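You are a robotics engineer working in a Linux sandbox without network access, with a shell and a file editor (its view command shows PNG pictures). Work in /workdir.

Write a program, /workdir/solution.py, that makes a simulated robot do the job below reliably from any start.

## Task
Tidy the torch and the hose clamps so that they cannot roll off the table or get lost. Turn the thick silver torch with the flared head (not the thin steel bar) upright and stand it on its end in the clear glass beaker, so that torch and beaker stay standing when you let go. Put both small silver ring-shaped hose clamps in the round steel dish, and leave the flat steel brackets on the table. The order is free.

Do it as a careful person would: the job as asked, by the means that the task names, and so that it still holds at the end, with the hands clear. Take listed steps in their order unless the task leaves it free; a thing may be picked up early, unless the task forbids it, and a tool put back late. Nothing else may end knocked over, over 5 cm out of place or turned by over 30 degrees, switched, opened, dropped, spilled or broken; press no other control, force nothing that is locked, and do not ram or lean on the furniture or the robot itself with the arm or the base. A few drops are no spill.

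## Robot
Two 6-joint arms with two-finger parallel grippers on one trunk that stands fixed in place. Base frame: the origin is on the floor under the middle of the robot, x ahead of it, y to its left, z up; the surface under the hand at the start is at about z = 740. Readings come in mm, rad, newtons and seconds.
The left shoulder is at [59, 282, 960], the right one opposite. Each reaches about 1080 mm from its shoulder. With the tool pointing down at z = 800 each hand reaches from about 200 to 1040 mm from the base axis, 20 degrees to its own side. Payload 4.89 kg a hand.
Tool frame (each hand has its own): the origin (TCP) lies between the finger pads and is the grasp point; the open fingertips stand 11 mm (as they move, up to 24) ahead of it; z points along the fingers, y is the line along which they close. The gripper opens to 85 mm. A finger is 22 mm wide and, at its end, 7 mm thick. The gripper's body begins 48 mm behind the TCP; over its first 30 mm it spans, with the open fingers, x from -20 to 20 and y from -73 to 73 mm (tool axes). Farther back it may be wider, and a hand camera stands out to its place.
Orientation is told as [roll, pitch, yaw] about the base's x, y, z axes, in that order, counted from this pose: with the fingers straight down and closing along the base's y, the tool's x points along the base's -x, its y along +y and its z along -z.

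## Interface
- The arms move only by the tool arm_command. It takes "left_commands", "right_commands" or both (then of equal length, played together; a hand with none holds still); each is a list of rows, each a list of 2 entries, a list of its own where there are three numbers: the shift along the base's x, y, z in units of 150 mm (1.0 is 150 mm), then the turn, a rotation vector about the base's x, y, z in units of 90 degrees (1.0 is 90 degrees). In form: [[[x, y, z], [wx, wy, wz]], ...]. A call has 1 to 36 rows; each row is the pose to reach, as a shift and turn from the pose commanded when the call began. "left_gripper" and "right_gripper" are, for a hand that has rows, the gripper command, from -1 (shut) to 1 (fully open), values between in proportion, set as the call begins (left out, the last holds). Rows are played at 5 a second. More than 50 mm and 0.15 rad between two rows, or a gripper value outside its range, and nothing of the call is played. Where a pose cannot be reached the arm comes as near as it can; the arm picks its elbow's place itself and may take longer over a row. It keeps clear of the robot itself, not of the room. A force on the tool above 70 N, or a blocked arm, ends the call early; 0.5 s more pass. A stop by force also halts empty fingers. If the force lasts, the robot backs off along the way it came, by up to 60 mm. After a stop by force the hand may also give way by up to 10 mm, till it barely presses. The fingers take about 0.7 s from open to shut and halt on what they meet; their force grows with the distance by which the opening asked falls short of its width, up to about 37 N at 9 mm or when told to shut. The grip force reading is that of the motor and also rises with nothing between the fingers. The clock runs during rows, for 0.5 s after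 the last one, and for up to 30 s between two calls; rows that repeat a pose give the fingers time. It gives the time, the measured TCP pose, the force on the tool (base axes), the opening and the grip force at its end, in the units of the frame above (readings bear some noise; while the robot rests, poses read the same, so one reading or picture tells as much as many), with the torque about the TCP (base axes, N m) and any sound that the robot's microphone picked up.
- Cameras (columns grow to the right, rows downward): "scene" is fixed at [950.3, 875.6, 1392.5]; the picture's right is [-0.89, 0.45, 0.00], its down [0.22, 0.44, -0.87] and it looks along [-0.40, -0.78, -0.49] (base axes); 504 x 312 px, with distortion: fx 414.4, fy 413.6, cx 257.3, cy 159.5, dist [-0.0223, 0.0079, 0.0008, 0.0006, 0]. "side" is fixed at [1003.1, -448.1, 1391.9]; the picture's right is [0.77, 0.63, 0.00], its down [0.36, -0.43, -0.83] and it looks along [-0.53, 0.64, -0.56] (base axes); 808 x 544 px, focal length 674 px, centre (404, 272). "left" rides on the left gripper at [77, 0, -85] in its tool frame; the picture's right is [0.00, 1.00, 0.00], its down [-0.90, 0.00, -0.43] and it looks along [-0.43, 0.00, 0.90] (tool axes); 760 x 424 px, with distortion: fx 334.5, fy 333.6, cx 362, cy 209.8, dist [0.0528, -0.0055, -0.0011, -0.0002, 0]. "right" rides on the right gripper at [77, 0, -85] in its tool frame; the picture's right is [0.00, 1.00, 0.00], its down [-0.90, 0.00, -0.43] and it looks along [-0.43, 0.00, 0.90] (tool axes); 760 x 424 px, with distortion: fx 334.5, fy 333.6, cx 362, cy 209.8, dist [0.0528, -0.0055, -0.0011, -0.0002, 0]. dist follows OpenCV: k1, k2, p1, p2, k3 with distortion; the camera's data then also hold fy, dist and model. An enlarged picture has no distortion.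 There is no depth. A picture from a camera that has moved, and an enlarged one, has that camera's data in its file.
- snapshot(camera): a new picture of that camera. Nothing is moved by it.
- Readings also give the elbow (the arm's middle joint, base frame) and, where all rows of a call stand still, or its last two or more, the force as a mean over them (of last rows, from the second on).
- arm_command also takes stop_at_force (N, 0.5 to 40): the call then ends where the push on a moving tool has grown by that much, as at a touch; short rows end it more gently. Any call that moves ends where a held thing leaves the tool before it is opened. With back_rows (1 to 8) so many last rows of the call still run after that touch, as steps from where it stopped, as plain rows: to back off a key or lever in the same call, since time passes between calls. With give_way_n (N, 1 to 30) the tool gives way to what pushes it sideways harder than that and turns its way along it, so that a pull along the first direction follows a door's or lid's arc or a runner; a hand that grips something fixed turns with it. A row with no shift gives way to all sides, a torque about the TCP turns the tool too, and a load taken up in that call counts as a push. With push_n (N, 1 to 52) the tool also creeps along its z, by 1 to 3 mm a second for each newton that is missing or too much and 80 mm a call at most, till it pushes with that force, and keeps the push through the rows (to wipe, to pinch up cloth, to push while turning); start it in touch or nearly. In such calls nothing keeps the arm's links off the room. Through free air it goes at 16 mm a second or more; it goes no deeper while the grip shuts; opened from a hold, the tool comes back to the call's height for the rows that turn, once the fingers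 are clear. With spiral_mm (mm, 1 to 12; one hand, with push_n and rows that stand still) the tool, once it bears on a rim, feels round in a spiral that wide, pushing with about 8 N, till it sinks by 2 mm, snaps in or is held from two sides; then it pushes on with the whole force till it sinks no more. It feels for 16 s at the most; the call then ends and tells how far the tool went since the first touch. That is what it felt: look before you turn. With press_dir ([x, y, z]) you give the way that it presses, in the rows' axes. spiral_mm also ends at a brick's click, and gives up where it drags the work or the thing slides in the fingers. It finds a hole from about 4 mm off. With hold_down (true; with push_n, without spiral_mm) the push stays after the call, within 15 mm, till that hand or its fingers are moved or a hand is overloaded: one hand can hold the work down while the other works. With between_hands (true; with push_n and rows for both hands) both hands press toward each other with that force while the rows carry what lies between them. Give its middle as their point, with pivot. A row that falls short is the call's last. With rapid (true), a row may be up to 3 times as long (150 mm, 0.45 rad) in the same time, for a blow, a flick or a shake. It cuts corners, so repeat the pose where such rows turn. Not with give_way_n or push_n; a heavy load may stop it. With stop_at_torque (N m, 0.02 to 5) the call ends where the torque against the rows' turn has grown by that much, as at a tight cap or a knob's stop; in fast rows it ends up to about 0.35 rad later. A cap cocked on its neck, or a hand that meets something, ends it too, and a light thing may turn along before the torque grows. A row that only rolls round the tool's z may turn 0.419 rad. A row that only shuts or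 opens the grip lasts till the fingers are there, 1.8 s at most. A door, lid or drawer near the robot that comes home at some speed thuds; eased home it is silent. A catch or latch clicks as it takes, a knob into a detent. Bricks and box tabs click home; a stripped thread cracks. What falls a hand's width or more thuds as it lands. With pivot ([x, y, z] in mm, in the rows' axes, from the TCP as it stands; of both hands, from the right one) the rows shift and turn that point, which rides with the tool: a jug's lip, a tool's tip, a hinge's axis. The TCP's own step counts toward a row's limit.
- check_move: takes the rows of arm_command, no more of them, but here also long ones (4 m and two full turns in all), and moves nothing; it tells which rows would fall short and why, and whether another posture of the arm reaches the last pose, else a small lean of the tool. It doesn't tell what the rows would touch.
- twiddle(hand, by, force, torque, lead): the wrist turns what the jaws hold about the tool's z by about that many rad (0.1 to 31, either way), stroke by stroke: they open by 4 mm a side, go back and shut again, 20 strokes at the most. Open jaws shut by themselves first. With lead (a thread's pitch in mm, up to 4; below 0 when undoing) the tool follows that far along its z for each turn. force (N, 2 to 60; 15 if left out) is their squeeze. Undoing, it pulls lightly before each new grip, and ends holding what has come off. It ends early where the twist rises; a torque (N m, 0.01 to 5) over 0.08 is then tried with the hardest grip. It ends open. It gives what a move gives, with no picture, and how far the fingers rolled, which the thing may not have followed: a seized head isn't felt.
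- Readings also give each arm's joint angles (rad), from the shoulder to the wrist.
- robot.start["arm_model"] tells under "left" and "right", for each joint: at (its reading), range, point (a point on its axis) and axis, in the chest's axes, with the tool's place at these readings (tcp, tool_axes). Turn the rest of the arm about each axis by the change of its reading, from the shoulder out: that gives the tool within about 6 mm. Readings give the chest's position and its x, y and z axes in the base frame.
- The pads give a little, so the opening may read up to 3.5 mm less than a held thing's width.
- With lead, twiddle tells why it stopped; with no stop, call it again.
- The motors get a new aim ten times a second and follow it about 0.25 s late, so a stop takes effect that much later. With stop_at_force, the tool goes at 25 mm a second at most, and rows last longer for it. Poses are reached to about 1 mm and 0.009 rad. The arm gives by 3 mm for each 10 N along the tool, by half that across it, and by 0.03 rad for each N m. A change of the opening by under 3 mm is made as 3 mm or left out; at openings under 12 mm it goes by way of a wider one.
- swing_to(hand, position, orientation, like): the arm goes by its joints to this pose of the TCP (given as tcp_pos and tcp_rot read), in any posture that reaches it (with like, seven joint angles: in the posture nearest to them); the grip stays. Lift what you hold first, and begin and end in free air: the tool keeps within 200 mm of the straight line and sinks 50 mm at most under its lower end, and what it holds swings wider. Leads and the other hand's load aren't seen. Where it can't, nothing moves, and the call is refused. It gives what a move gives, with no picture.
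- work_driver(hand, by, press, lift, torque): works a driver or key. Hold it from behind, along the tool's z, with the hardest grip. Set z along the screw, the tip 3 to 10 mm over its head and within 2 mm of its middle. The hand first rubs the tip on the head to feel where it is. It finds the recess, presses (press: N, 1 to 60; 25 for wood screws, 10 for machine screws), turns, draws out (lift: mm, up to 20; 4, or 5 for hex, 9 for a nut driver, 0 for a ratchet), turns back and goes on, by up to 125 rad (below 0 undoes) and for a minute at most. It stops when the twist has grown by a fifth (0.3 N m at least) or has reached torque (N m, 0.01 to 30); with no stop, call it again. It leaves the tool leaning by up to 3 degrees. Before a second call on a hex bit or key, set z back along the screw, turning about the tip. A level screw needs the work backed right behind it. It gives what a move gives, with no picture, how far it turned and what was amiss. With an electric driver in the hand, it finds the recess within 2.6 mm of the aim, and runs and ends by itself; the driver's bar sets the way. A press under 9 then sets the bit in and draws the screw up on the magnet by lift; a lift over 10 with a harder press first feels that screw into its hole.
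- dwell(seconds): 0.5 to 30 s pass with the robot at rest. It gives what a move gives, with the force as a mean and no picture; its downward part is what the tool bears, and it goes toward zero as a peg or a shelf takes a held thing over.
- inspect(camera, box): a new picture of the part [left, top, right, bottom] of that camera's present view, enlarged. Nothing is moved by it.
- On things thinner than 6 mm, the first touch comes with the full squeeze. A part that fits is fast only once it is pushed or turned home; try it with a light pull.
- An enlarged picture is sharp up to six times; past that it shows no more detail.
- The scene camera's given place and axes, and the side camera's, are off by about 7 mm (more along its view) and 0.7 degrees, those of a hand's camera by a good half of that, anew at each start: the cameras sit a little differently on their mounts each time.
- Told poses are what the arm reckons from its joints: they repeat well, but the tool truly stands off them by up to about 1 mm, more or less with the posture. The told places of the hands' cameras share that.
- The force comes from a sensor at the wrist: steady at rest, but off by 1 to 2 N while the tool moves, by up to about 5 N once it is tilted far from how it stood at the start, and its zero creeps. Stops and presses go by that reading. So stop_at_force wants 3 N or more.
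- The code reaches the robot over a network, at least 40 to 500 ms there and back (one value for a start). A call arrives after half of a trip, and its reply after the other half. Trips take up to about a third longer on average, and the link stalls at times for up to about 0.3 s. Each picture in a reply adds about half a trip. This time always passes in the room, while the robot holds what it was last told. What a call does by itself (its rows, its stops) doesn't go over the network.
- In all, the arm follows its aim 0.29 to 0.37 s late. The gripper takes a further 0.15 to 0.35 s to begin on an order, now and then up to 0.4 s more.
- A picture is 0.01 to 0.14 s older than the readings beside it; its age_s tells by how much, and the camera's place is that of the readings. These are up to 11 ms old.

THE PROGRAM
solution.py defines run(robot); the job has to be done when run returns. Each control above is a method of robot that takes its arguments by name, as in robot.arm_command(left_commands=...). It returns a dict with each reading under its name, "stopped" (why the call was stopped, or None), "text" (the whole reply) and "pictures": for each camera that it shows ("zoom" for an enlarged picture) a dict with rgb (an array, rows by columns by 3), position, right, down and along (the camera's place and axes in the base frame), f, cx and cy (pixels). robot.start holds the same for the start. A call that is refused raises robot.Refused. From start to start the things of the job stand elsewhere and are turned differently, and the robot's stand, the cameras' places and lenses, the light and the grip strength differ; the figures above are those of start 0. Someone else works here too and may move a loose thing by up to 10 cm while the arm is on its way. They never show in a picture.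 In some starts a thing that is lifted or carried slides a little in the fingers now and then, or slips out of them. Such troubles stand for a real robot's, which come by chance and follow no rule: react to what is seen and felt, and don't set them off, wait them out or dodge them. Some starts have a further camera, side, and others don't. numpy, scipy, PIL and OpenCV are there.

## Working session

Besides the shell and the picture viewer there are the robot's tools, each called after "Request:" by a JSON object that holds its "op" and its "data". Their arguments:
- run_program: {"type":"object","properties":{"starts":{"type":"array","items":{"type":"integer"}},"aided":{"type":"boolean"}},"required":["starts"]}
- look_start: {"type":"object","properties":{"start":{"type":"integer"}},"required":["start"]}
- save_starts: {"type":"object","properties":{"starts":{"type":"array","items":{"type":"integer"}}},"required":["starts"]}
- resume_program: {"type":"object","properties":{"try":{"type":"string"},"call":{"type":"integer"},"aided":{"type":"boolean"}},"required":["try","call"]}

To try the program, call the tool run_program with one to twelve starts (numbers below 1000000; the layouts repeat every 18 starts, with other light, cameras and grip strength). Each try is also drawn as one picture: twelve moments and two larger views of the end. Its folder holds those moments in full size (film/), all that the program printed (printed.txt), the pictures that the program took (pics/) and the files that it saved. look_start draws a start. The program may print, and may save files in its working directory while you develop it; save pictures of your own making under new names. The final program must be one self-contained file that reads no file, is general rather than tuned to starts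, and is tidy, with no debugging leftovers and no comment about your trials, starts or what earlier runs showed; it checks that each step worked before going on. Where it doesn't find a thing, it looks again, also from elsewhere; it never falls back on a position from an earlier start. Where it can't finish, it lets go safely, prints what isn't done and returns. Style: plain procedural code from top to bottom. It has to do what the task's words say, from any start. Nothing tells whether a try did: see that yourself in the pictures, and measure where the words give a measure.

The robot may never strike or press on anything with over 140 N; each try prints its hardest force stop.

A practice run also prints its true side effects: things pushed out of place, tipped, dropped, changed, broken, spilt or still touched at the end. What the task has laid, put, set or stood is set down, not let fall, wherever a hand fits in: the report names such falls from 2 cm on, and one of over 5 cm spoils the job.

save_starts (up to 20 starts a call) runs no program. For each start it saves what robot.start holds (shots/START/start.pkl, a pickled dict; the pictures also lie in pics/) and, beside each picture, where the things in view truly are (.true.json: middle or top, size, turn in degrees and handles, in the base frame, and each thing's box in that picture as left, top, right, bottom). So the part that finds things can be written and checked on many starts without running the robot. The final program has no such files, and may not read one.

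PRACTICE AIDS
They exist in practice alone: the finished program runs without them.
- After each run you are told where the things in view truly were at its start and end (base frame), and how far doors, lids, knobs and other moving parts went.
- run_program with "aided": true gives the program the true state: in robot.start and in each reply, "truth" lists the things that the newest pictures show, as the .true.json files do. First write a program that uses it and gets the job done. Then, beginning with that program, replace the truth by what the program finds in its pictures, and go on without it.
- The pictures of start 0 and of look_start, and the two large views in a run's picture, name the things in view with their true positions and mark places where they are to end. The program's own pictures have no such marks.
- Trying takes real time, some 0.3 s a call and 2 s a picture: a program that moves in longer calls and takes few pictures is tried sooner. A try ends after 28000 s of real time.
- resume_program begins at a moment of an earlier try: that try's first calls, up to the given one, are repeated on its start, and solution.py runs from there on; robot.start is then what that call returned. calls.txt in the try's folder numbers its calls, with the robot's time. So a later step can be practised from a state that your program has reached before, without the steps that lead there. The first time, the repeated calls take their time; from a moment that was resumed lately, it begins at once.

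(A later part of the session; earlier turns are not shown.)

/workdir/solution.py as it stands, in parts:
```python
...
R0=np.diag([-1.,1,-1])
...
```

View /workdir/v/scenes.png

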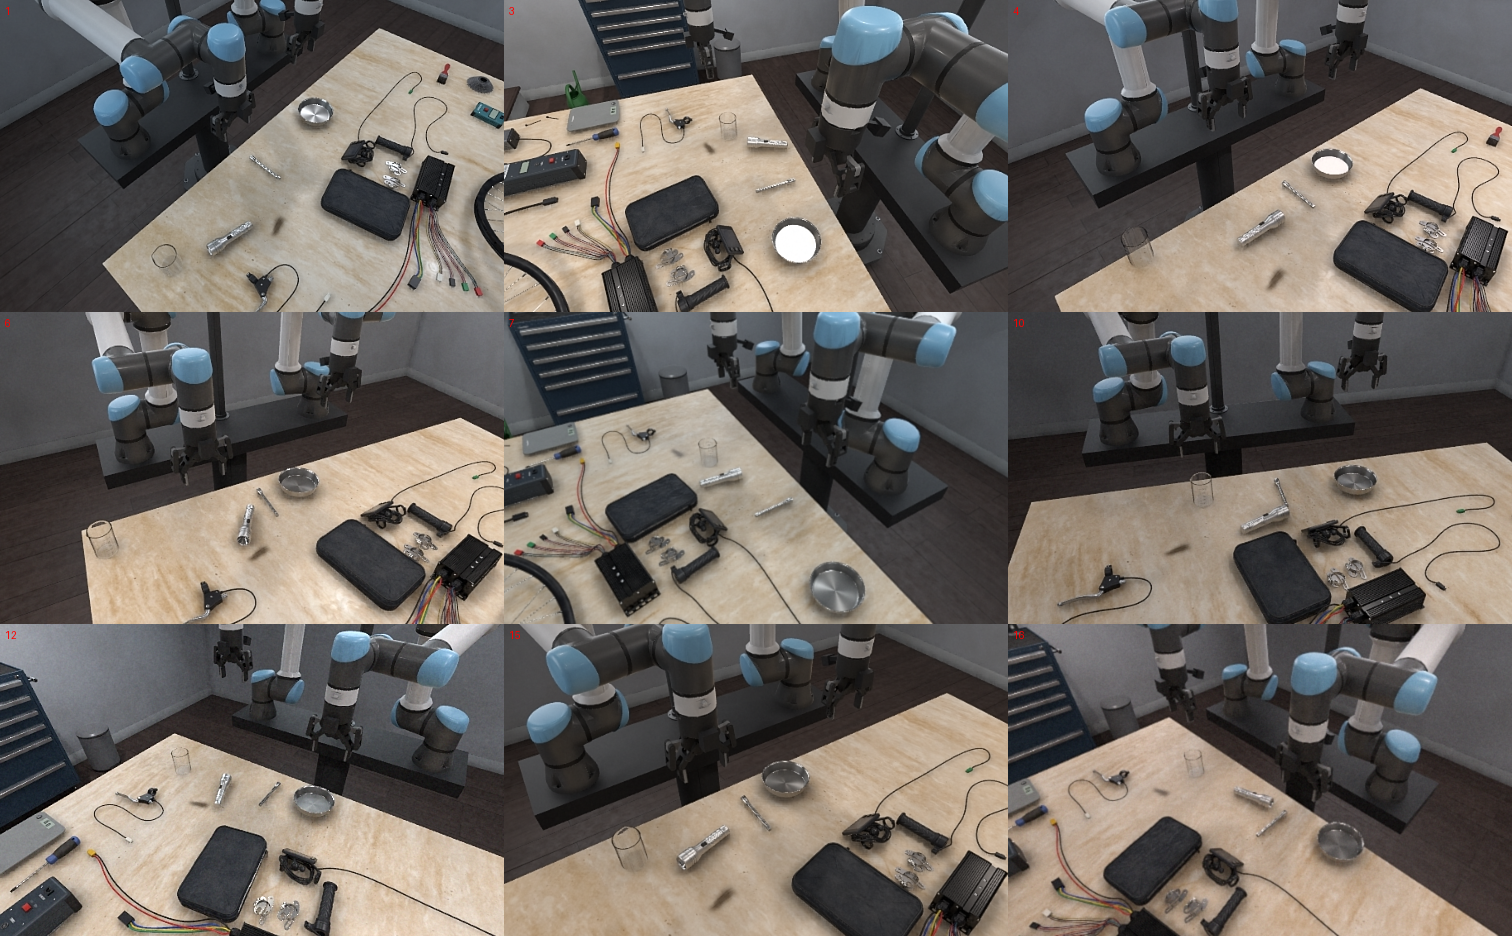

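```bash
cd /workdir; cat > kin.py <<'E'
import numpy as np
from scipy.spatial.transform import Rotation as Rot
UP=np.array([0,0,1.]);R0=np.diag([-1.,1,-1])
def ik(hand,p,R):
    s=1 if hand=='left' else -1
    p=np.atleast_2d(p);R=np.reshape(R,(-1,3,3))
    B=np.array([60,420.*s,960]);z=R[:,:,2];x=R[:,:,0]
    W=p-242*z-B
    r=np.hypot(W[:,0],W[:,1])
    phi=np.arctan2(W[:,1],W[:,0])+s*np.arcsin(np.clip(134/r,-1,1))
    e=np.c_[np.cos(phi),np.sin(phi),0*phi];n=np.cross(UP,e)
    zn=(z*n).sum(1);q5=np.arccos(np.clip(-s*zn,-1,1))
    u=np.cross(z,n)/np.maximum(np.sin(q5),1e-6)[:,None]
    V=W-100*u;a=(V*e).sum(1);b=V[:,2];L=np.hypot(a,b)
    q3=np.arccos(np.clip((L**2-425**2-392**2)/(2*425*392),-1,1))
    q2=np.arctan2(a,b)-np.arctan2(392*np.sin(q3),425+392*np.cos(q3))
    q4=q2+q3-np.arctan2(-u[:,2],(u*e).sum(1))
    q6=-s*np.arctan2((np.cross(-u,x)*z).sum(1),-(u*x).sum(1))
    return np.c_[-s*phi,q2,q3,q4,q5,q6],W+B,V+B,L
def ori(yaw,pitch): return Rot.from_euler('xyz',[0,pitch,yaw]).as_matrix()@R0
if __name__=='__main__':
    np.set_printoptions(precision=3,suppress=True,linewidth=170)
    print(ik('left',[558.5,365.4,920.5],ori(0,.441))[0],[-0.131, 0.358, 1.681, 1.6, 1.63, -0.124])
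    print(ik('right',[630.6,57.7,919.8],ori(0,.441))[0],[0.454, 0.902, 0.784, 1.286, 1.382, 0.419])
    T={0:(410,0,-134,591,58),1:(603,-420,-103,522,-611),2:(494,-77,37,408,-215),3:(459,-161,-22,590,-281),4:(590,-206,87,434,-528),5:(597,-91,30,610,-238),6:(573,-164,-34,477,-596),7:(554,76,171,542,-58),8:(583,62,66,526,-305),9:(492,52,133,498,-109),10:(638,48,106,475,-132),11:(593,-33,141,396,-208),12:(648,-240,-156,614,-485),13:(623,-160,114,449,-227),14:(414,-16,-38,552,-348),15:(484,-193,-75,410,-368),16:(411,62,104,470,-231),17:(461,-105,81,625,-276)}
    for s,(x,y,yaw,bx,by) in T.items():
        a=np.radians(yaw);d=np.array([np.cos(a),np.sin(a),0]) # toward head
        p=np.array([x,y,766])-44*d
        out=f'{s:2d} '
        for h in('right','left'):
            out+=' | '+h[0]
            for th in(45,30,15):
                q,W,V,L=ik(h,p,ori(a+np.pi,np.radians(th)))
                q=q[0];ok=L[0]<805 and abs(q[5])<3.0 and .3<q[4]<2.84
                out+=f" {th}:{'ok' if ok else '--'} L{L[0]:.0f} q6 {q[5]:+.1f}"
        rel=np.array([bx,by,0])-p
        out+=f' beaker behind {-rel@d:.0f} side {np.cross(d,rel)[2]:.0f}'
        print(out)
E
python3 kin.py
```

```text
[[-0.133  0.357  1.681  1.6    1.627 -0.121]] [-0.131, 0.358, 1.681, 1.6, 1.63, -0.124]
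[[0.454 0.903 0.784 1.286 1.383 0.415]] [0.454, 0.902, 0.784, 1.286, 1.382, 0.419]
 0  | r 45:ok L680 q6 -0.1 30:ok L615 q6 -0.1 15:ok L546 q6 -0.1 | l 45:ok L460 q6 +0.9 30:ok L442 q6 +1.1 15:ok L432 q6 +1.2 beaker behind 123 side 90
 1  | r 45:ok L519 q6 -1.1 30:ok L489 q6 -1.3 15:ok L463 q6 -1.4 | l 45:ok L764 q6 +2.2 30:ok L787 q6 +2.1 15:-- L821 q6 +2.1 beaker behind -248 side -36
 2  | r 45:ok L254 q6 +2.9 30:ok L279 q6 +2.9 15:ok L329 q6 +2.9 | l 45:ok L566 q6 -1.5 30:ok L555 q6 -1.6 15:ok L548 q6 -1.7 beaker behind 108 side -58
 3  | r 45:ok L288 q6 -2.2 30:ok L287 q6 -2.2 15:ok L304 q6 -2.3 | l 45:ok L454 q6 -2.7 30:ok L470 q6 -2.7 15:ok L507 q6 -2.7 beaker behind -210 side -62
 4  | r 45:ok L403 q6 +1.3 30:ok L407 q6 +1.4 15:ok L420 q6 +1.6 | l 45:-- L899 q6 -0.6 30:-- L847 q6 -0.7 15:ok L795 q6 -0.8 beaker behind 286 side 139
 5  | r 45:ok L333 q6 +2.9 30:ok L359 q6 +2.9 15:ok L409 q6 +2.9 | l 45:ok L601 q6 -1.8 30:ok L601 q6 -1.9 15:ok L607 q6 -1.9 beaker behind 18 side -134
 6  | r 45:ok L397 q6 -2.1 30:ok L399 q6 -2.1 15:ok L414 q6 -2.2 | l 45:-- L494 q6 -3.1 30:-- L519 q6 -3.0 15:-- L565 q6 -3.0 beaker behind -206 side -412
 7  | r 45:ok L758 q6 +0.4 30:ok L709 q6 +0.5 15:ok L661 q6 +0.6 | l 45:ok L720 q6 +0.1 30:ok L658 q6 +0.2 15:ok L593 q6 +0.2 beaker behind -35 side 134
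 8  | r 45:ok L428 q6 +2.5 30:ok L456 q6 +2.4 15:ok L502 q6 +2.5 | l 45:ok L596 q6 -1.2 30:ok L571 q6 -1.3 15:ok L549 q6 -1.4 beaker behind 314 side -97
 9  | r 45:ok L554 q6 +1.0 30:ok L538 q6 +1.1 15:ok L529 q6 +1.3 | l 45:ok L700 q6 -0.2 30:ok L635 q6 -0.2 15:ok L567 q6 -0.3 beaker behind 78 side 105
10  | r 45:ok L576 q6 +1.4 30:ok L583 q6 +1.6 15:ok L597 q6 +1.6 | l 45:ok L772 q6 -0.5 30:ok L718 q6 -0.7 15:ok L663 q6 -0.8 beaker behind 84 side 206
11  | r 45:ok L649 q6 +0.7 30:ok L615 q6 +0.8 15:ok L585 q6 +0.9 | l 45:-- L835 q6 -0.1 30:ok L770 q6 -0.1 15:ok L701 q6 -0.1 beaker behind -87 side 260
12  | r 45:ok L748 q6 -0.2 30:ok L683 q6 -0.2 15:ok L615 q6 -0.3 | l 45:-- L877 q6 +0.7 30:-- L844 q6 +0.9 15:-- L815 q6 +1.0 beaker behind -175 side 210
13  | r 45:ok L551 q6 +0.9 30:ok L530 q6 +1.1 15:ok L516 q6 +1.2 | l 45:-- L931 q6 -0.3 30:-- L869 q6 -0.4 15:ok L804 q6 -0.4 beaker behind -54 side 186
14  | r 45:ok L452 q6 -1.4 30:ok L437 q6 -1.6 15:ok L427 q6 -1.7 | l 45:-- L275 q6 +3.1 30:-- L295 q6 +3.1 15:-- L342 q6 +3.1 beaker behind -357 side -177
15  | r 45:ok L460 q6 -1.1 30:ok L428 q6 -1.2 15:ok L401 q6 -1.4 | l 45:ok L458 q6 +2.6 30:ok L487 q6 +2.5 15:ok L535 q6 +2.5 beaker behind -194 side -117
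16  | r 45:ok L370 q6 +1.7 30:ok L389 q6 +1.8 15:ok L419 q6 +1.9 | l 45:ok L607 q6 -0.4 30:ok L548 q6 -0.5 15:ok L486 q6 -0.7 beaker behind 255 side 14
17  | r 45:ok L259 q6 +1.7 30:ok L283 q6 +1.8 15:ok L319 q6 +1.9 | l 45:ok L732 q6 -0.6 30:ok L681 q6 -0.8 15:ok L630 q6 -0.9 beaker behind 99 side -189
```

```bash
cd /workdir; mkdir -p src; cat > src/base0.py <<'E'
import numpy as np
from scipy.spatial.transform import Rotation as Rot
UP=np.array([0,0,1.]);R0=np.diag([-1.,1,-1])
CAM=np.array([77.,0,-85]);ALONG=np.array([-.43,0,.903])
now={}
def axes(pose):
    pose=np.asarray(pose,float)
    e=np.stack([0*pose[...,4],pose[...,4],pose[...,3]],-1)
    return Rot.from_euler('xyz',e).as_matrix()@R0
def ik(hand,poses):
    s=1 if hand=='left' else -1
    poses=np.atleast_2d(poses);p=poses[:,:3];R=axes(poses)
    B=np.array([60,420.*s,960]);z=R[:,:,2];x=R[:,:,0]
    W=p-242*z-B
    r=np.hypot(W[:,0],W[:,1])
    phi=np.arctan2(W[:,1],W[:,0])+s*np.arcsin(np.clip(134/r,-1,1))
    e=np.c_[np.cos(phi),np.sin(phi),0*phi];n=np.cross(UP,e)
    zn=(z*n).sum(1);q5=np.arccos(np.clip(-s*zn,-1,1))
    u=np.cross(z,n)/np.maximum(np.sin(q5),1e-6)[:,None]
    V=W-100*u;a=(V*e).sum(1);b=V[:,2];L=np.hypot(a,b)
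    q6=-s*np.arctan2((np.cross(-u,x)*z).sum(1),-(u*x).sum(1))
    return (L<808)&(L>200)&(abs(q6)<3.0)&(abs(q5-1.57)<1.25),q6
def here(h):
    r=now[h+'_tcp_rot'];return np.array([*now[h+'_tcp_pos'],r[2],r[1]])
def line(a,b,step=40,turn=.12):
    d=b-a;n=int(max(np.linalg.norm(d[:3])/step,np.hypot(d[3],d[4])/turn))+1
    t=np.arange(1,n+1)/n
    t=np.r_[t[0]*.4,t[:-1],1-t[0]*.3,1] if n>1 else t
    return a+t[:,None]*d
def move(robot,h,goal,grip=None,step=40,turn=.12,**kw):
    a=here(h);goal=np.array(goal,float);goal[3]=a[3]+(goal[3]-a[3]+np.pi)%(2*np.pi)-np.pi
    path=line(a,goal,step,turn)
    if not ik(h,path)[0].all():
        g=goal.copy();g[3]-=2*np.pi*np.sign(goal[3]-a[3]);p2=line(a,g,step,turn)
        if ik(h,p2)[0].all():path=p2
        else:print('UNREACHABLE',goal)
    for i in range(0,len(path),24):
        part=path[i:i+24]
        p0=np.array(now[h+'_tcp_pos']);Ra=Rot.from_euler('xyz',now[h+'_tcp_rot']).as_matrix()@R0
        w=Rot.from_matrix(axes(part)@Ra.T).as_rotvec()
        rows=[[list((q[:3]-p0)/150),list(v/(np.pi/2))] for q,v in zip(part,w)]
        if i+24>=len(path):rows.append(rows[-1])
        k={h+'_commands':rows}
        if grip is not None:k[h+'_gripper']=grip/42.5-1
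        r=robot.arm_command(**k,**kw);now.update(r)
        ex=[l for l in r['text'].split('\n') if not l.startswith(('t:','left_','right_','chest','left joints','right joints'))]
        print(h,r['t'],np.round(goal,2).tolist(),r[h+'_tcp_pos'],r[h+'_tcp_rot'],'F',r[h+'_wrist_force'],'open',r[h+'_opening'],r[h+'_grasp_force'],r['stopped'],ex)
        if r['stopped']:return False
    return True
def look_pose(target,yaw,pitch,rng):
    R=axes([0,0,0,yaw,pitch]);return np.array([*(np.array(target)-R@(CAM+rng*ALONG)),yaw,pitch])
def truth(name):
    return [t for t in now['truth'] if t['name']==name]
E
cat src/base0.py > solution.py; cat >> solution.py <<'E'
def run(robot):
    now.update(robot.start)
    T=now['truth']
    g=lambda n:[t for t in T if t['name']==n]
    for h,s in(('left',1),('right',-1)):
        c=[530,330*s,740]
        for yaw,pitch,rng in((1.5*s,0,380),(-1.5*s,0,380),(0,-.15,330),(0,.25,500)):
            move(robot,h,look_pose(c,yaw,pitch,rng));robot.snapshot(camera=h)
    h='left'
    move(robot,h,[780,280,1080,0,.1]);robot.snapshot(camera=h)
    robot.inspect(camera=h,box=[120,70,500,282])
    d=np.array(g('parts dish')[0]['centre'])
    for i,t in enumerate(g('hose clamp')):
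        c=np.array(t['centre'])+[7,4,0]
        move(robot,h,[c[0]-10,c[1],900,0,0],grip=62);robot.inspect(camera=h,box=[235,110,489,251])
        move(robot,h,[c[0],c[1],810,np.pi/2,0]);robot.inspect(camera=h,box=[212,140,512,307])
        move(robot,h,[c[0],c[1],769,np.pi/2,0],step=10,stop_at_force=5);robot.inspect(camera=h,box=[162,170,562,393])
        move(robot,h,here(h),grip=0);now.update(robot.dwell(seconds=.6))
        move(robot,h,[c[0],c[1],840,np.pi/2,0],step=15);robot.snapshot(camera=h)
        move(robot,h,[d[0],d[1]+27*(1-2*i),850,np.pi/2,0],step=30);robot.snapshot(camera=h)
        move(robot,h,[d[0],d[1]+27*(1-2*i),780,np.pi/2,0],step=20)
        move(robot,h,[d[0],d[1]+27*(1-2*i),755,np.pi/2,0],step=3,stop_at_force=4)
        move(robot,h,here(h),grip=55);now.update(robot.dwell(seconds=.5))
        move(robot,h,[d[0],d[1],900,np.pi/2,0]);robot.inspect(camera=h,box=[172,60,552,272])
    move(robot,h,[420,480,1100,0,0],grip=85)
    h='right';t=g('torch')[0];a=np.radians(t['yaw']);e=np.array([np.cos(a),np.sin(a),0])
    b=np.array(g('measuring beaker')[0]['centre'])
    move(robot,h,look_pose([b[0],b[1],835],0,.2,220));robot.snapshot(camera=h)
    p=np.array([*t['centre'][:2],766.5])-44*e
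    th=np.pi/4
    move(robot,h,[p[0],p[1],960,a+np.pi,th],grip=62);robot.snapshot(camera=h)
    move(robot,h,[p[0],p[1],820,a+np.pi,th]);robot.snapshot(camera=h)
    move(robot,h,[*p,a+np.pi,th],step=10,stop_at_force=5);robot.snapshot(camera=h)
    move(robot,h,here(h),grip=0);now.update(robot.dwell(seconds=.6));robot.snapshot(camera=h)
    move(robot,h,[p[0],p[1],900,a+np.pi,th],step=20);now.update(robot.snapshot(camera=h));print(truth('torch'))
    fy=np.arctan2(b[1]+420,b[0]-60)+.2
    move(robot,h,[p[0],p[1],1000,a+np.pi,0],step=20,turn=.1)
    move(robot,h,[b[0],b[1],1000,fy,th-np.pi/2-.057],step=25,turn=.1);now.update(robot.snapshot(camera=h));print(truth('torch'))
    R=axes(here(h));f=np.array([np.cos(fy),np.sin(fy)])
    q=b[:2]-10.5*f
    move(robot,h,[*q,980,fy,th-np.pi/2-.057],step=25,turn=.1);now.update(robot.snapshot(camera=h));print(truth('torch'))
    robot.inspect(camera='scene',box=[0,0,504,312])
    move(robot,h,[*q,860,fy,th-np.pi/2-.057],step=5,stop_at_force=4);now.update(robot.snapshot(camera=h));print(truth('torch'))
    move(robot,h,here(h),grip=62);now.update(robot.dwell(seconds=.6))
    move(robot,h,here(h)+[*(-60*f),40,0,0],step=15);now.update(robot.snapshot(camera=h));print(truth('torch'))
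    move(robot,h,here(h)+[0,0,100,0,0])
    move(robot,h,look_pose([b[0],b[1],835],0,.3,300));robot.snapshot(camera=h)
E
```

```text
(no output)
```

Request:
{"op": "run_program", "data": {"starts": [0,2], "aided": true}}

```text
start 0: the program ran to its end; ended at 147 s after 86 calls; force stops 0; side effects: none; picture: runs/003_start0/film.png
truly, at the start (base frame, mm): torch middle [410.0, 0.0, 762.0], turned -134.0 degrees; measuring beaker middle [591.0, 58.0, 787.0], turned -115.0 degrees; hose clamp middle [869.0, 204.0, 750.0], turned -90.0 degrees; parts dish middle [520.0, 365.0, 761.0], turned 143.0 degrees; hose clamp middle [899.0, 139.0, 750.0], turned -90.0 degrees; extension bar middle [500.0, 162.0, 749.0], turned 0.0 degrees; plus key middle [716.0, 196.0, 785.0], slid to -0.0 (shut 0.0, open 2.0); power key middle [703.0, 194.0, 771.0], slid to -0.0 (shut 0.0, open 2.0); minus key middle [690.0, 192.0, 757.0], slid to -0.0 (shut 0.0, open 2.0); display lead middle [723.0, 289.0, 752.0]
truly, at the end (base frame, mm): torch middle [592.0, 55.0, 826.0], turned 62.0 degrees; measuring beaker middle [591.0, 59.0, 787.0], turned -115.0 degrees; hose clamp middle [513.0, 388.0, 760.0], turned -88.0 degrees; parts dish middle [520.0, 365.0, 761.0], turned 143.0 degrees; hose clamp middle [513.0, 334.0, 760.0], turned -89.0 degrees; plus key middle [716.0, 196.0, 785.0], slid to -0.0 (shut 0.0, open 2.0); handlebar display middle [733.0, 169.0, 767.0], turned -90.0 degrees; zip slider middle [758.0, 63.0, 765.0], slid to 0.0 (shut 0.0, open 197.0); power key middle [703.0, 194.0, 771.0], slid to -0.0 (shut 0.0, open 2.0); minus key middle [690.0, 192.0, 757.0], slid to -0.0 (shut 0.0, open 2.0); extension bar middle [500.0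, 162.0, 749.0], turned 0.0 degrees; left clamp screw middle [507.0, 369.0, 760.0], turned to 0.2 degrees (shut 0.0, open 360.0); left clamp band middle [533.0, 392.0, 760.0], turned to 0.0 degrees (shut 0.0, open 15.0); case lid middle [868.0, -12.0, 780.0], turned to -0.0 degrees (shut 0.0, open 170.0); display lead middle [723.0, 289.0, 752.0]; right clamp screw middle [507.0, 315.0, 760.0], turned to 0.2 degrees (shut 0.0, open 360.0)
truly, parts that move: plus key slides from 0 (shut) to 2 (open) mm: -0 at the start, -0 to -0 on the way, -0 at the end; power key slides from 0 (shut) to 2 (open) mm: -0 at the start, -0 to -0 on the way, -0 at the end; minus key slides from 0 (shut) to 2 (open) mm: -0 at the start, -0 to -0 on the way, -0 at the end; throttle grip turns from 0 (shut) to 65 (open) degrees: -0 at the start, -0 to -0 on the way, -0 at the end; zip slider slides from 0 (shut) to 197 (open) mm: 0 at the start, 0 to 0 on the way, 0 at the end; left clamp screw turns from 0 (shut) to 360 (open) degrees: 0 at the start, 0 to 0.2 on the way, 0.2 at the end; cut-off lever turns from 0 (shut) to 26 (open) degrees: -0 at the start, -0 to -0 on the way, -0 at the end; left clamp band turns from 0 (shut) to 15 (open) degrees: -0 at the start, -0 to -0 on the way, 0 at the end
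6 [440.7, 31.7, 766.7, 0.81, 0.79] [440.7, 31.8, 766.9] [-0.005, 0.789, 0.796] F [2.7, 3.2, -1.7] open 29.9 36.6 None []
right 121.7 [440.56, 31.65, 900.0, 0.8, 0.79] [440.7, 31.5, 899.7] [0.002, 0.789, 0.812] F [2.8, 3.3, -4.4] open 29.9 37.1 None []
[{'name': 'torch', 'centre': [411.0, -1.0, 895.0], 'size': [167.0, 44.0, 44.0], 'yaw': -134.0, 'tilt': 0, 'foot_top_z': [873.0, 917.0], 'handles': [[426.0, 16.0, 890.0]]}]
right 124.8 [440.56, 31.65, 1000.0, 0.8, 0.0] [440.6, 31.4, 1000.8] [0.002, -0.004, 0.803] F [-0.7, 0.1, -2.0] open 29.9 37.1 None []
right 128.0 [591.0, 58.0, 1000.0, 0.93, -0.84] [590.6, 58.5, 999.4] [0.005, -0.842, 0.927] F [-3.2, -1.6, 0.3] open 29.9 37.3 None []
[{'name': 'torch', 'centre': [596.0, 64.0, 955.0], 'size': [167.0, 44.0, 44.0], 'yaw': 58.0, 'tilt': 93, 'foot_top_z': [871.0, 1040.0], 'handles': [[597.0, 67.0, 979.0]]}]
right 129.3 [584.75, 49.56, 980.0, 0.93, -0.84] [584.9, 49.0, 980.3] [-0.005, -0.843, 0.939] F [-2.2, -2.1, 1.0] open 29.9 36.7 None []
[{'name': 'torch', 'centre': [590.0, 55.0, 937.0], 'size': [167.0, 44.0, 44.0], 'yaw': 52.0, 'tilt': 93, 'foot_top_z': [852.0, 1021.0], 'handles': [[592.0, 58.0, 960.0]]}]
right 135.5 [584.75, 49.56, 860.0, 0.93, -0.84] [585.5, 49.6, 870.1] [-0.003, -0.843, 0.938] F [-2.5, -2.2, 3.3] open 29.9 36.3 stopped in row 24 (right hand): the force on the tool changed by as much as was asked; the commanded pose now lies on the row's line, as far along as the tool got ["stopped in row 24 (right hand): the force on the tool changed by as much as was asked; the commanded pose now lies on the row's line, as far along as the tool got"]
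[{'name': 'torch', 'centre': [591.0, 55.0, 826.0], 'size': [167.0, 44.0, 44.0], 'yaw': 53.0, 'tilt': 93, 'foot_top_z': [742.0, 911.0], 'handles': [[592.0, 59.0, 850.0]]}]
right 136.8 [585.5, 49.6, 870.1, 0.94, -0.84] [585.6, 49.6, 870.1] [0.009, -0.841, 0.928] F [-2.3, -2.2, 3.3] open 61.9 0.1 None []
right 140.4 [549.87, 1.4, 910.1, 0.93, -0.84] [549.9, 1.5, 910.0] [-0.005, -0.843, 0.93] F [-2.2, -1.9, 2.1] open 61.9 0.0 None []
[{'name': 'torch', 'centre': [592.0, 55.0, 826.0], 'size': [167.0, 44.0, 44.0], 'yaw': 62.0, 'tilt': 93, 'foot_top_z': [741.0, 911.0], 'handles': [[593.0, 58.0, 850.0]]}]
right 142.5 [549.9, 1.5, 1010.0, 0.93, -0.84] [550.0, 1.5, 1010.4] [-0.003, -0.841, 0.937] F [-2.0, -2.5, 3.0] open 61.9 0.2 None []
right 146.4 [596.26, 58.0, 1027.96, 0.0, 0.3] [595.9, 58.1, 1027.6] [-0.005, 0.3, -0.006] F [-1.2, 0.0, -0.2] open 61.9 0.0 None []

start 2: the program crashed; ended at 128 s after 74 calls; force stops 0; side effects: torch is still touched; picture: runs/003_start2/film.png
truly, at the start (base frame, mm): torch middle [494.0, -77.0, 762.0], turned 37.0 degrees; measuring beaker middle [408.0, -215.0, 787.0], turned -54.0 degrees; hose clamp middle [869.0, 254.0, 750.0], turned -90.0 degrees; parts dish middle [508.0, 373.0, 761.0], turned 157.0 degrees; hose clamp middle [899.0, 189.0, 750.0], turned -90.0 degrees; plus key middle [716.0, 246.0, 785.0], slid to -0.0 (shut 0.0, open 2.0); display lead middle [723.0, 339.0, 752.0]; power key middle [703.0, 244.0, 771.0], slid to -0.0 (shut 0.0, open 2.0); minus key middle [690.0, 243.0, 757.0], slid to -0.0 (shut 0.0, open 2.0); extension bar middle [435.0, 90.0, 749.0], turned 0.0 degrees; throttle grip middle [804.0, 331.0, 760.0], turned to -0.0 degrees (shut 0.0, open 65.0); handlebar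 display middle [733.0, 219.0, 767.0], turned -90.0 degrees
truly, at the end (base frame, mm): torch middle [456.0, -112.0, 945.0], turned 20.0 degrees; measuring beaker middle [408.0, -215.0, 787.0], turned -54.0 degrees; hose clamp middle [501.0, 397.0, 760.0], turned -89.0 degrees; parts dish middle [508.0, 373.0, 761.0], turned 157.0 degrees; hose clamp middle [501.0, 342.0, 760.0], turned -90.0 degrees; extension bar middle [435.0, 90.0, 749.0], turned 0.0 degrees; left clamp screw middle [494.0, 378.0, 760.0], turned to 0.2 degrees (shut 0.0, open 360.0); left clamp band middle [521.0, 400.0, 760.0], turned to 0.0 degrees (shut 0.0, open 15.0); right clamp band middle [521.0, 345.0, 760.0], turned to 0.0 degrees (shut 0.0, open 15.0); right clamp screw middle [495.0, 323.0, 760.0], turned to 0.2 degrees (shut 0.0, open 360.0); zip slider middle [758.0, 113.0, 765.0], slid to 0.0 (shut 0.0, open 197.0)
truly, parts that move: plus key slides from 0 (shut) to 2 (open) mm: -0 at the start, -0 to -0 on the way, -0 at the end; power key slides from 0 (shut) to 2 (open) mm: -0 at the start, -0 to -0 on the way, -0 at the end; minus key slides from 0 (shut) to 2 (open) mm: -0 at the start, -0 to -0 on the way, -0 at the end; throttle grip turns from 0 (shut) to 65 (open) degrees: -0 at the start, -0 to -0 on the way, -0 at the end; zip slider slides from 0 (shut) to 197 (open) mm: 0 at the start, 0 to 0 on the way, 0 at the end; left clamp screw turns from 0 (shut) to 360 (open) degrees: 0 at the start, 0 to 0.2 on the way, 0.2 at the end; cut-off lever turns from 0 (shut) to 26 (open) degrees: -0 at the start, -0 to -0 on the way, -0 at the end; left clamp band turns from 0 (shut) to 15 (open) degrees: -0 at the start, -0 to -0 on the way, 0 at the end
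, -103.48, 960.0, -2.5, 0.79] [459.0, -103.7, 960.2] [0.0, 0.78, -2.496] F [0.1, 0.5, 0.5] open 62.0 0.1 None []
right 114.3 [458.86, -103.48, 820.0, -2.5, 0.79] [458.6, -104.0, 820.0] [-0.002, 0.787, -2.496] F [0.1, 1.1, 0.4] open 62.0 0.1 None []
right 117.4 [458.86, -103.48, 766.5, -2.5, 0.79] [458.7, -103.2, 776.8] [0.0, 0.785, -2.496] F [-0.3, 0.9, 0.5] open 62.0 0.1 stopped in row 8 (right hand): the force on the tool changed by as much as was asked; the commanded pose now lies on the row's line, as far along as the tool got ["stopped in row 8 (right hand): the force on the tool changed by as much as was asked; the commanded pose now lies on the row's line, as far along as the tool got"]
right 119.2 [458.7, -103.2, 776.8, -2.5, 0.78] [458.1, -102.7, 777.0] [-0.002, 0.787, -2.498] F [-0.3, 0.6, 1.8] open 30.0 20.9 None []
right 123.4 [458.86, -103.48, 900.0, -2.5, 0.79] [459.3, -103.5, 899.8] [-0.002, 0.783, -2.495] F [-0.1, 0.8, -1.8] open 30.0 20.7 None []
[{'name': 'torch', 'centre': [492.0, -79.0, 863.0], 'size': [167.0, 44.0, 44.0], 'yaw': 36.0, 'tilt': 36, 'foot_top_z': [795.0, 931.0], 'handles': [[475.0, -92.0, 873.0]]}]
right 126.5 [458.86, -103.48, 1000.0, -2.5, 0.0] [458.6, -103.7, 1000.0] [0.007, 0.007, -2.496] F [0.0, 0.0, -2.5] open 30.0 21.1 None []
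UNREACHABLE [ 4.08000000e+02 -2.15000000e+02  1.00000000e+03 -5.55083357e+00
 -8.42398163e-01]
right 128.1 [408.0, -215.0, 1000.0, -5.55, -0.84] [456.5, -112.5, 999.6] [-0.008, -0.051, -2.674] F [0.0, 0.2, -1.9] open 30.0 21.2 None ['right hand out of reach, approached as far as the arm can: row 4 (row 4: joint 6 at its end (1 is at the shoulder); short by 3.0 mm and 0.105 rad)']
Traceback (most recent call last):
  File "solution.py", line 91, in run
    move(robot,h,[b[0],b[1],1000,fy,th-np.pi/2-.057],step=25,turn=.1);now.update(robot.snapshot(camera=h));print(truth('torch'))
    ~~~~^^^^^^^^^^^^^^^^^^^^^^^^^^^^^^^^^^^^^^^^^^^^^^^^^^^^^^^^^^^^^
  File "solution.py", line 45, in move
    r=robot.arm_command(**k,**kw);now.update(r)
Refused: row 1 steps farther than a row can; nothing moved
```

```bash
cd /workdir; ls runs; grep -v "^\[" runs/003_start0/printed.txt | cut -c1-230 | head -50; ls runs/003_start0/pics | grep png | tr '\n' ' '
```

```text
002_start0
003_start0
003_start2
left 4.0 [523.89, 243.82, 998.14, 1.5, 0.0] [524.2, 244.2, 998.4] [0.003, 0.002, 1.499] F [0.3, 1.0, -0.2] open 85.3 0.2 None []
left 9.7 [523.89, 416.18, 998.14, -1.5, 0.0] [523.8, 402.3, 998.3] [-0.005, -0.007, -1.264] F [-0.6, 0.2, -0.1] open 85.3 0.1 None []
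left 11.3 [523.89, 416.18, 998.14, -1.5, 0.0] [523.9, 416.2, 997.6] [0.003, 0.003, -1.497] F [0.4, 0.3, 0.2] open 85.3 0.0 None []
left 15.4 [434.0, 330.0, 940.9, 0.0, -0.15] [433.7, 330.0, 941.0] [0.0, -0.147, 0.003] F [0.3, 0.8, 0.0] open 85.3 0.0 None []
left 17.9 [486.96, 330.0, 1129.25, 0.0, 0.25] [486.7, 330.1, 1129.2] [-0.002, 0.246, -0.002] F [-0.4, 0.6, 0.3] open 85.3 0.0 None []
right 22.0 [523.89, -243.82, 998.14, -1.5, 0.0] [524.0, -244.3, 998.8] [0.004, 0.002, -1.501] F [-0.3, -0.3, 0.7] open 85.3 0.0 None []
right 27.7 [523.89, -416.18, 998.14, 1.5, 0.0] [523.9, -395.7, 998.0] [-0.005, 0.002, 1.156] F [-0.3, -0.3, 0.2] open 85.3 0.0 None []
right 29.5 [523.89, -416.18, 998.14, 1.5, 0.0] [523.5, -416.1, 997.6] [0.0, -0.004, 1.499] F [-0.2, 0.5, -0.1] open 85.3 0.1 None []
right 33.6 [434.0, -330.0, 940.9, 0.0, -0.15] [434.0, -330.2, 941.2] [0.0, -0.148, 0.003] F [-0.3, 0.0, 0.4] open 85.3 0.0 None []
right 36.2 [486.96, -330.0, 1129.25, 0.0, 0.25] [486.8, -329.5, 1128.8] [-0.003, 0.249, -0.003] F [-1.3, 0.2, -0.4] open 85.3 0.2 None []
left 39.3 [780.0, 280.0, 1080.0, 0.0, 0.1] [780.1, 279.8, 1079.5] [-0.002, 0.107, -0.003] F [-0.9, 0.9, 0.2] open 85.3 0.0 None []
left 42.2 [866.0, 208.0, 900.0, 0.0, 0.0] [866.0, 208.1, 900.8] [0.004, -0.005, 0.003] F [-0.1, 1.0, -0.2] open 62.4 0.2 None []
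left 46.5 [876.0, 208.0, 810.0, 1.57, 0.0] [876.6, 208.1, 809.4] [-0.003, 0.003, 1.571] F [-0.5, 0.8, 0.1] open 62.4 0.0 None []
left 49.5 [876.0, 208.0, 769.0, 1.57, 0.0] [876.0, 207.6, 769.2] [0.005, 0.0, 1.569] F [0.0, 0.5, 0.1] open 62.4 0.1 None []
left 51.4 [876.0, 207.6, 769.2, 1.57, 0.0] [875.9, 207.5, 769.6] [-0.005, -0.006, 1.569] F [-0.5, 0.6, -0.4] open 40.8 36.8 None []
left 55.0 [876.0, 208.0, 840.0, 1.57, 0.0] [876.0, 208.5, 839.7] [0.005, -0.002, 1.569] F [0.1, 1.2, -0.5] open 40.8 36.7 None []
left 59.3 [520.0, 392.0, 850.0, 1.57, 0.0] [519.8, 391.8, 849.8] [-0.002, 0.002, 1.569] F [0.4, 0.8, 0.5] open 40.8 36.4 None []
left 61.7 [520.0, 392.0, 780.0, 1.57, 0.0] [520.6, 391.6, 780.1] [-0.002, 0.002, 1.578] F [0.1, 0.6, 0.2] open 40.8 36.8 None []
left 62.9 [520.0, 392.0, 755.0, 1.57, 0.0] [520.6, 391.8, 779.0] [-0.002, 0.002, 1.578] F [-0.1, 0.8, 0.6] open 40.8 36.9 stopped in row 3 (left hand): the force on the tool changed by as much as was asked; the commanded pose now 
left 64.8 [520.6, 391.8, 779.0, 1.58, 0.0] [520.6, 391.8, 779.0] [-0.002, 0.002, 1.578] F [0.0, 0.8, 0.1] open 54.9 0.1 None []
left 68.1 [520.0, 365.0, 900.0, 1.57, 0.0] [519.4, 364.9, 900.1] [0.005, -0.001, 1.569] F [0.1, 0.8, -0.1] open 54.9 0.1 None []
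left 72.4 [896.0, 143.0, 900.0, 0.0, 0.0] [895.9, 143.0, 899.5] [0.002, 0.003, -0.003] F [0.3, 0.8, 0.1] open 61.6 0.1 None []
left 76.8 [906.0, 143.0, 810.0, 1.57, 0.0] [906.2, 143.1, 810.5] [0.001, -0.002, 1.576] F [-0.2, 0.4, 0.4] open 61.6 0.0 None []
left 79.8 [906.0, 143.0, 769.0, 1.57, 0.0] [905.7, 143.1, 768.5] [-0.002, 0.002, 1.569] F [-0.5, 0.5, 0.1] open 61.6 0.0 None []
left 81.9 [905.7, 143.1, 768.5, 1.57, 0.0] [905.7, 143.0, 768.8] [-0.003, 0.002, 1.569] F [-0.3, 0.7, 0.3] open 40.8 36.5 None []
left 85.5 [906.0, 143.0, 840.0, 1.57, 0.0] [906.3, 142.8, 840.1] [0.004, -0.002, 1.569] F [-0.2, 0.8, -0.3] open 40.8 37.2 None []
left 90.0 [520.0, 338.0, 850.0, 1.57, 0.0] [519.6, 338.4, 849.6] [-0.004, 0.0, 1.569] F [0.1, 0.6, 0.2] open 40.8 36.8 None []
left 92.3 [520.0, 338.0, 780.0, 1.57, 0.0] [520.8, 337.9, 780.5] [-0.004, 0.001, 1.569] F [0.2, 1.2, 0.2] open 40.8 36.6 None []
left 93.8 [520.0, 338.0, 755.0, 1.57, 0.0] [520.7, 338.2, 778.1] [0.004, -0.004, 1.569] F [-0.3, 1.1, 0.7] open 40.8 37.1 stopped in row 4 (left hand): the force on the tool changed by as much as was asked; the commanded pose now 
left 95.0 [520.7, 338.2, 778.1, 1.57, -0.0] [520.6, 338.2, 778.1] [0.004, -0.004, 1.569] F [-0.5, 1.3, 0.3] open 54.9 0.0 None []
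left 98.2 [520.0, 365.0, 900.0, 1.57, 0.0] [519.0, 364.9, 900.3] [-0.003, 0.002, 1.569] F [0.0, 1.1, -0.3] open 54.9 0.0 None []
left 102.6 [420.0, 480.0, 1100.0, 0.0, 0.0] [420.2, 479.7, 1099.7] [0.003, 0.0, 0.004] F [-0.3, 0.4, -0.2] open 85.3 0.1 None []
right 106.3 [596.33, 58.0, 949.89, 0.0, 0.2] [596.0, 58.3, 949.3] [0.0, 0.204, 0.0] F [-0.6, 0.3, 0.0] open 85.3 0.1 None []
right 109.7 [440.56, 31.65, 960.0, 0.8, 0.79] [441.4, 31.4, 960.8] [-0.005, 0.784, 0.796] F [3.2, 3.6, -2.5] open 62.4 0.1 None []
right 112.0 [440.56, 31.65, 820.0, 0.8, 0.79] [439.6, 31.8, 819.3] [0.0, 0.78, 0.807] F [2.3, 3.3, -1.6] open 61.9 0.1 None []
right 115.6 [440.56, 31.65, 766.5, 0.8, 0.79] [440.7, 31.7, 766.7] [0.005, 0.789, 0.805] F [2.7, 3.3, -1.8] open 61.9 0.0 None []
right 117.6 [440.7, 31.7, 766.7, 0.81, 0.79] [440.7, 31.8, 766.9] [-0.005, 0.789, 0.796] F [2.7, 3.2, -1.7] open 29.9 36.6 None []
right 121.7 [440.56, 31.65, 900.0, 0.8, 0.79] [440.7, 31.5, 899.7] [0.002, 0.789, 0.812] F [2.8, 3.3, -4.4] open 29.9 37.1 None []
right 124.8 [440.56, 31.65, 1000.0, 0.8, 0.0] [440.6, 31.4, 1000.8] [0.002, -0.004, 0.803] F [-0.7, 0.1, -2.0] open 29.9 37.1 None []
right 128.0 [591.0, 58.0, 1000.0, 0.93, -0.84] [590.6, 58.5, 999.4] [0.005, -0.842, 0.927] F [-3.2, -1.6, 0.3] open 29.9 37.3 None []
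right 129.3 [584.75, 49.56, 980.0, 0.93, -0.84] [584.9, 49.0, 980.3] [-0.005, -0.843, 0.939] F [-2.2, -2.1, 1.0] open 29.9 36.7 None []
right 135.5 [584.75, 49.56, 860.0, 0.93, -0.84] [585.5, 49.6, 870.1] [-0.003, -0.843, 0.938] F [-2.5, -2.2, 3.3] open 29.9 36.3 stopped in row 24 (right hand): the force on the tool changed by as much as was asked; the commanded p
right 136.8 [585.5, 49.6, 870.1, 0.94, -0.84] [585.6, 49.6, 870.1] [0.009, -0.841, 0.928] F [-2.3, -2.2, 3.3] open 61.9 0.1 None []
right 140.4 [549.87, 1.4, 910.1, 0.93, -0.84] [549.9, 1.5, 910.0] [-0.005, -0.843, 0.93] F [-2.2, -1.9, 2.1] open 61.9 0.0 None []
right 142.5 [549.9, 1.5, 1010.0, 0.93, -0.84] [550.0, 1.5, 1010.4] [-0.003, -0.841, 0.937] F [-2.0, -2.5, 3.0] open 61.9 0.2 None []
right 146.4 [596.26, 58.0, 1027.96, 0.0, 0.3] [595.9, 58.1, 1027.6] [-0.005, 0.3, -0.006] F [-1.2, 0.0, -0.2] open 61.9 0.0 None []
000_left.png 000_right.png 000_scene.png 000_side.png 002_left.png 006_left.png 009_left.png 011_left.png 014_right.png 018_right.png 021_right.png 023_right.png 026_left.png 027_zoom.png 029_zoom.png 032_zoom.png 034_zoom.png 039_left.png 042_left.png 049_zoom.png 052_zoom.png 054_zoom.png 057_zoom.png 062_left.png 064_left.png 072_zoom.png 076_right.png 078_right.png 081_right.png 083_right.png 087_right.png 089_right.png 093_right.png 095_right.png 096_zoom.png 099_right.png 103_right.png 107_right.png 
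```

View /workdir/runs/003_start0/film.png

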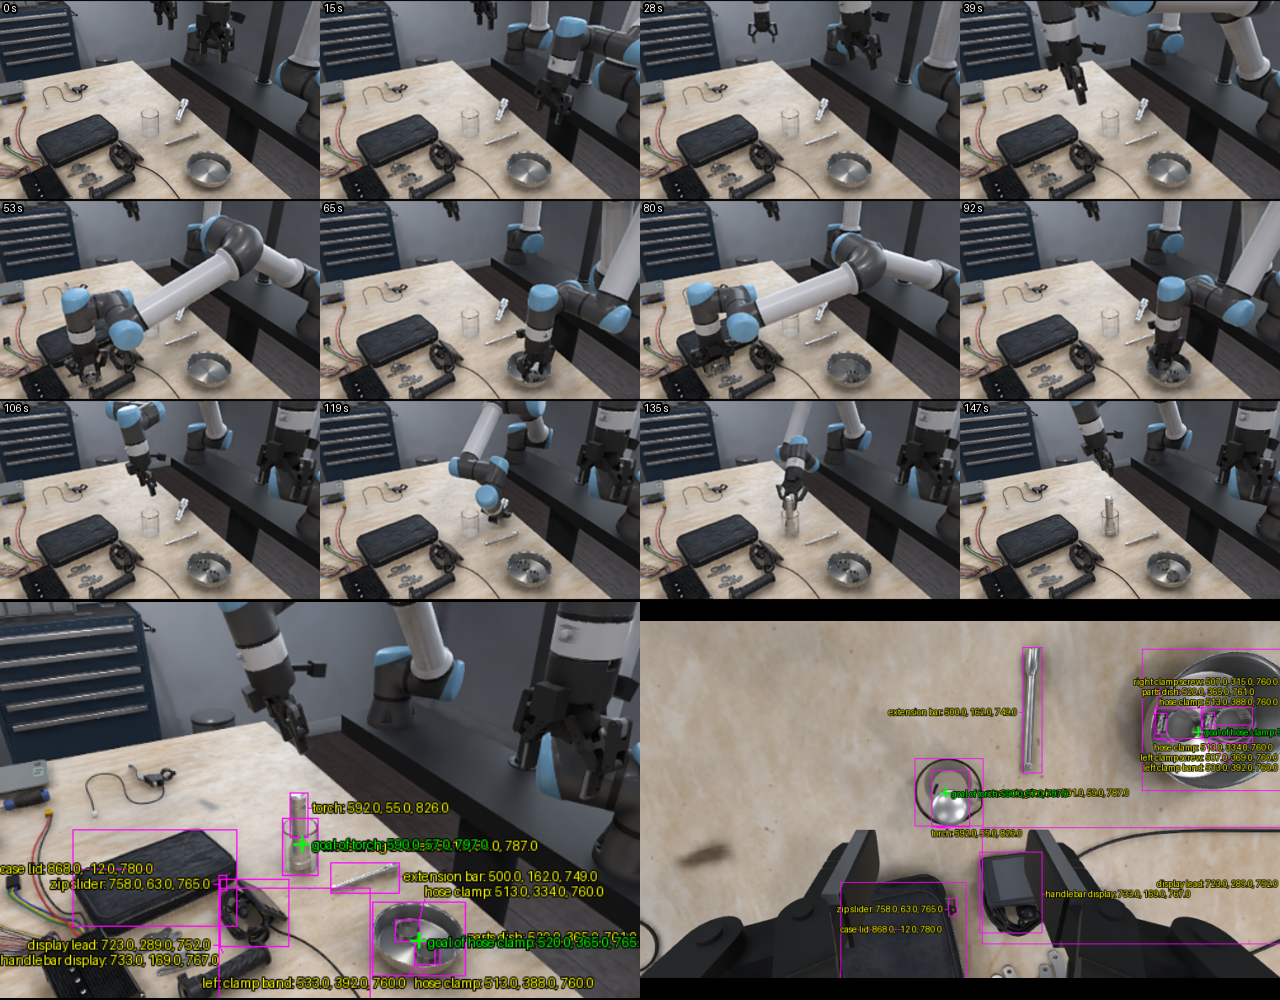

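```bash
cd /workdir; ls runs/003_start2/pics | grep png | tr '\n' ' '; cat > mont.py <<'E'
import sys
from PIL import Image,ImageDraw
out,cols,scale,*fs=sys.argv[1:];cols=int(cols);scale=float(scale)
W,H=int(760*scale),int(424*scale)
im=Image.new('RGB',(W*cols,H*((len(fs)+cols-1)//cols)))
for i,f in enumerate(fs):
    a=Image.open(f).convert('RGB');a.thumbnail((W,H)) if a.width>W or a.height>H else None
    ImageDraw.Draw(a).text((4,4),f.replace('runs/','').replace('pics/',''),fill=(255,0,0))
    im.paste(a,((i%cols)*W,(i//cols)*H))
im.save(out)
E
P=runs/003_start0/pics; python3 mont.py v/a.png 2 1 $P/081_right.png $P/087_right.png $P/095_right.png $P/099_right.png $P/103_right.png $P/107_right.png;  python3 mont.py v/b.png 2 1 $P/032_zoom.png $P/034_zoom.png $P/039_left.png $P/042_left.png $P/072_zoom.png $P/027_zoom.png
```

```text
000_left.png 000_right.png 000_scene.png 000_side.png 002_left.png 006_left.png 009_left.png 011_left.png 014_right.png 018_right.png 021_right.png 023_right.png 026_left.png 027_zoom.png 029_zoom.png 032_zoom.png 034_zoom.png 039_left.png 042_left.png 049_zoom.png 052_zoom.png 054_zoom.png 057_zoom.png 062_left.png 064_left.png 072_zoom.png 076_right.png 079_right.png 081_right.png 083_right.png 087_right.png 089_right.png 
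```

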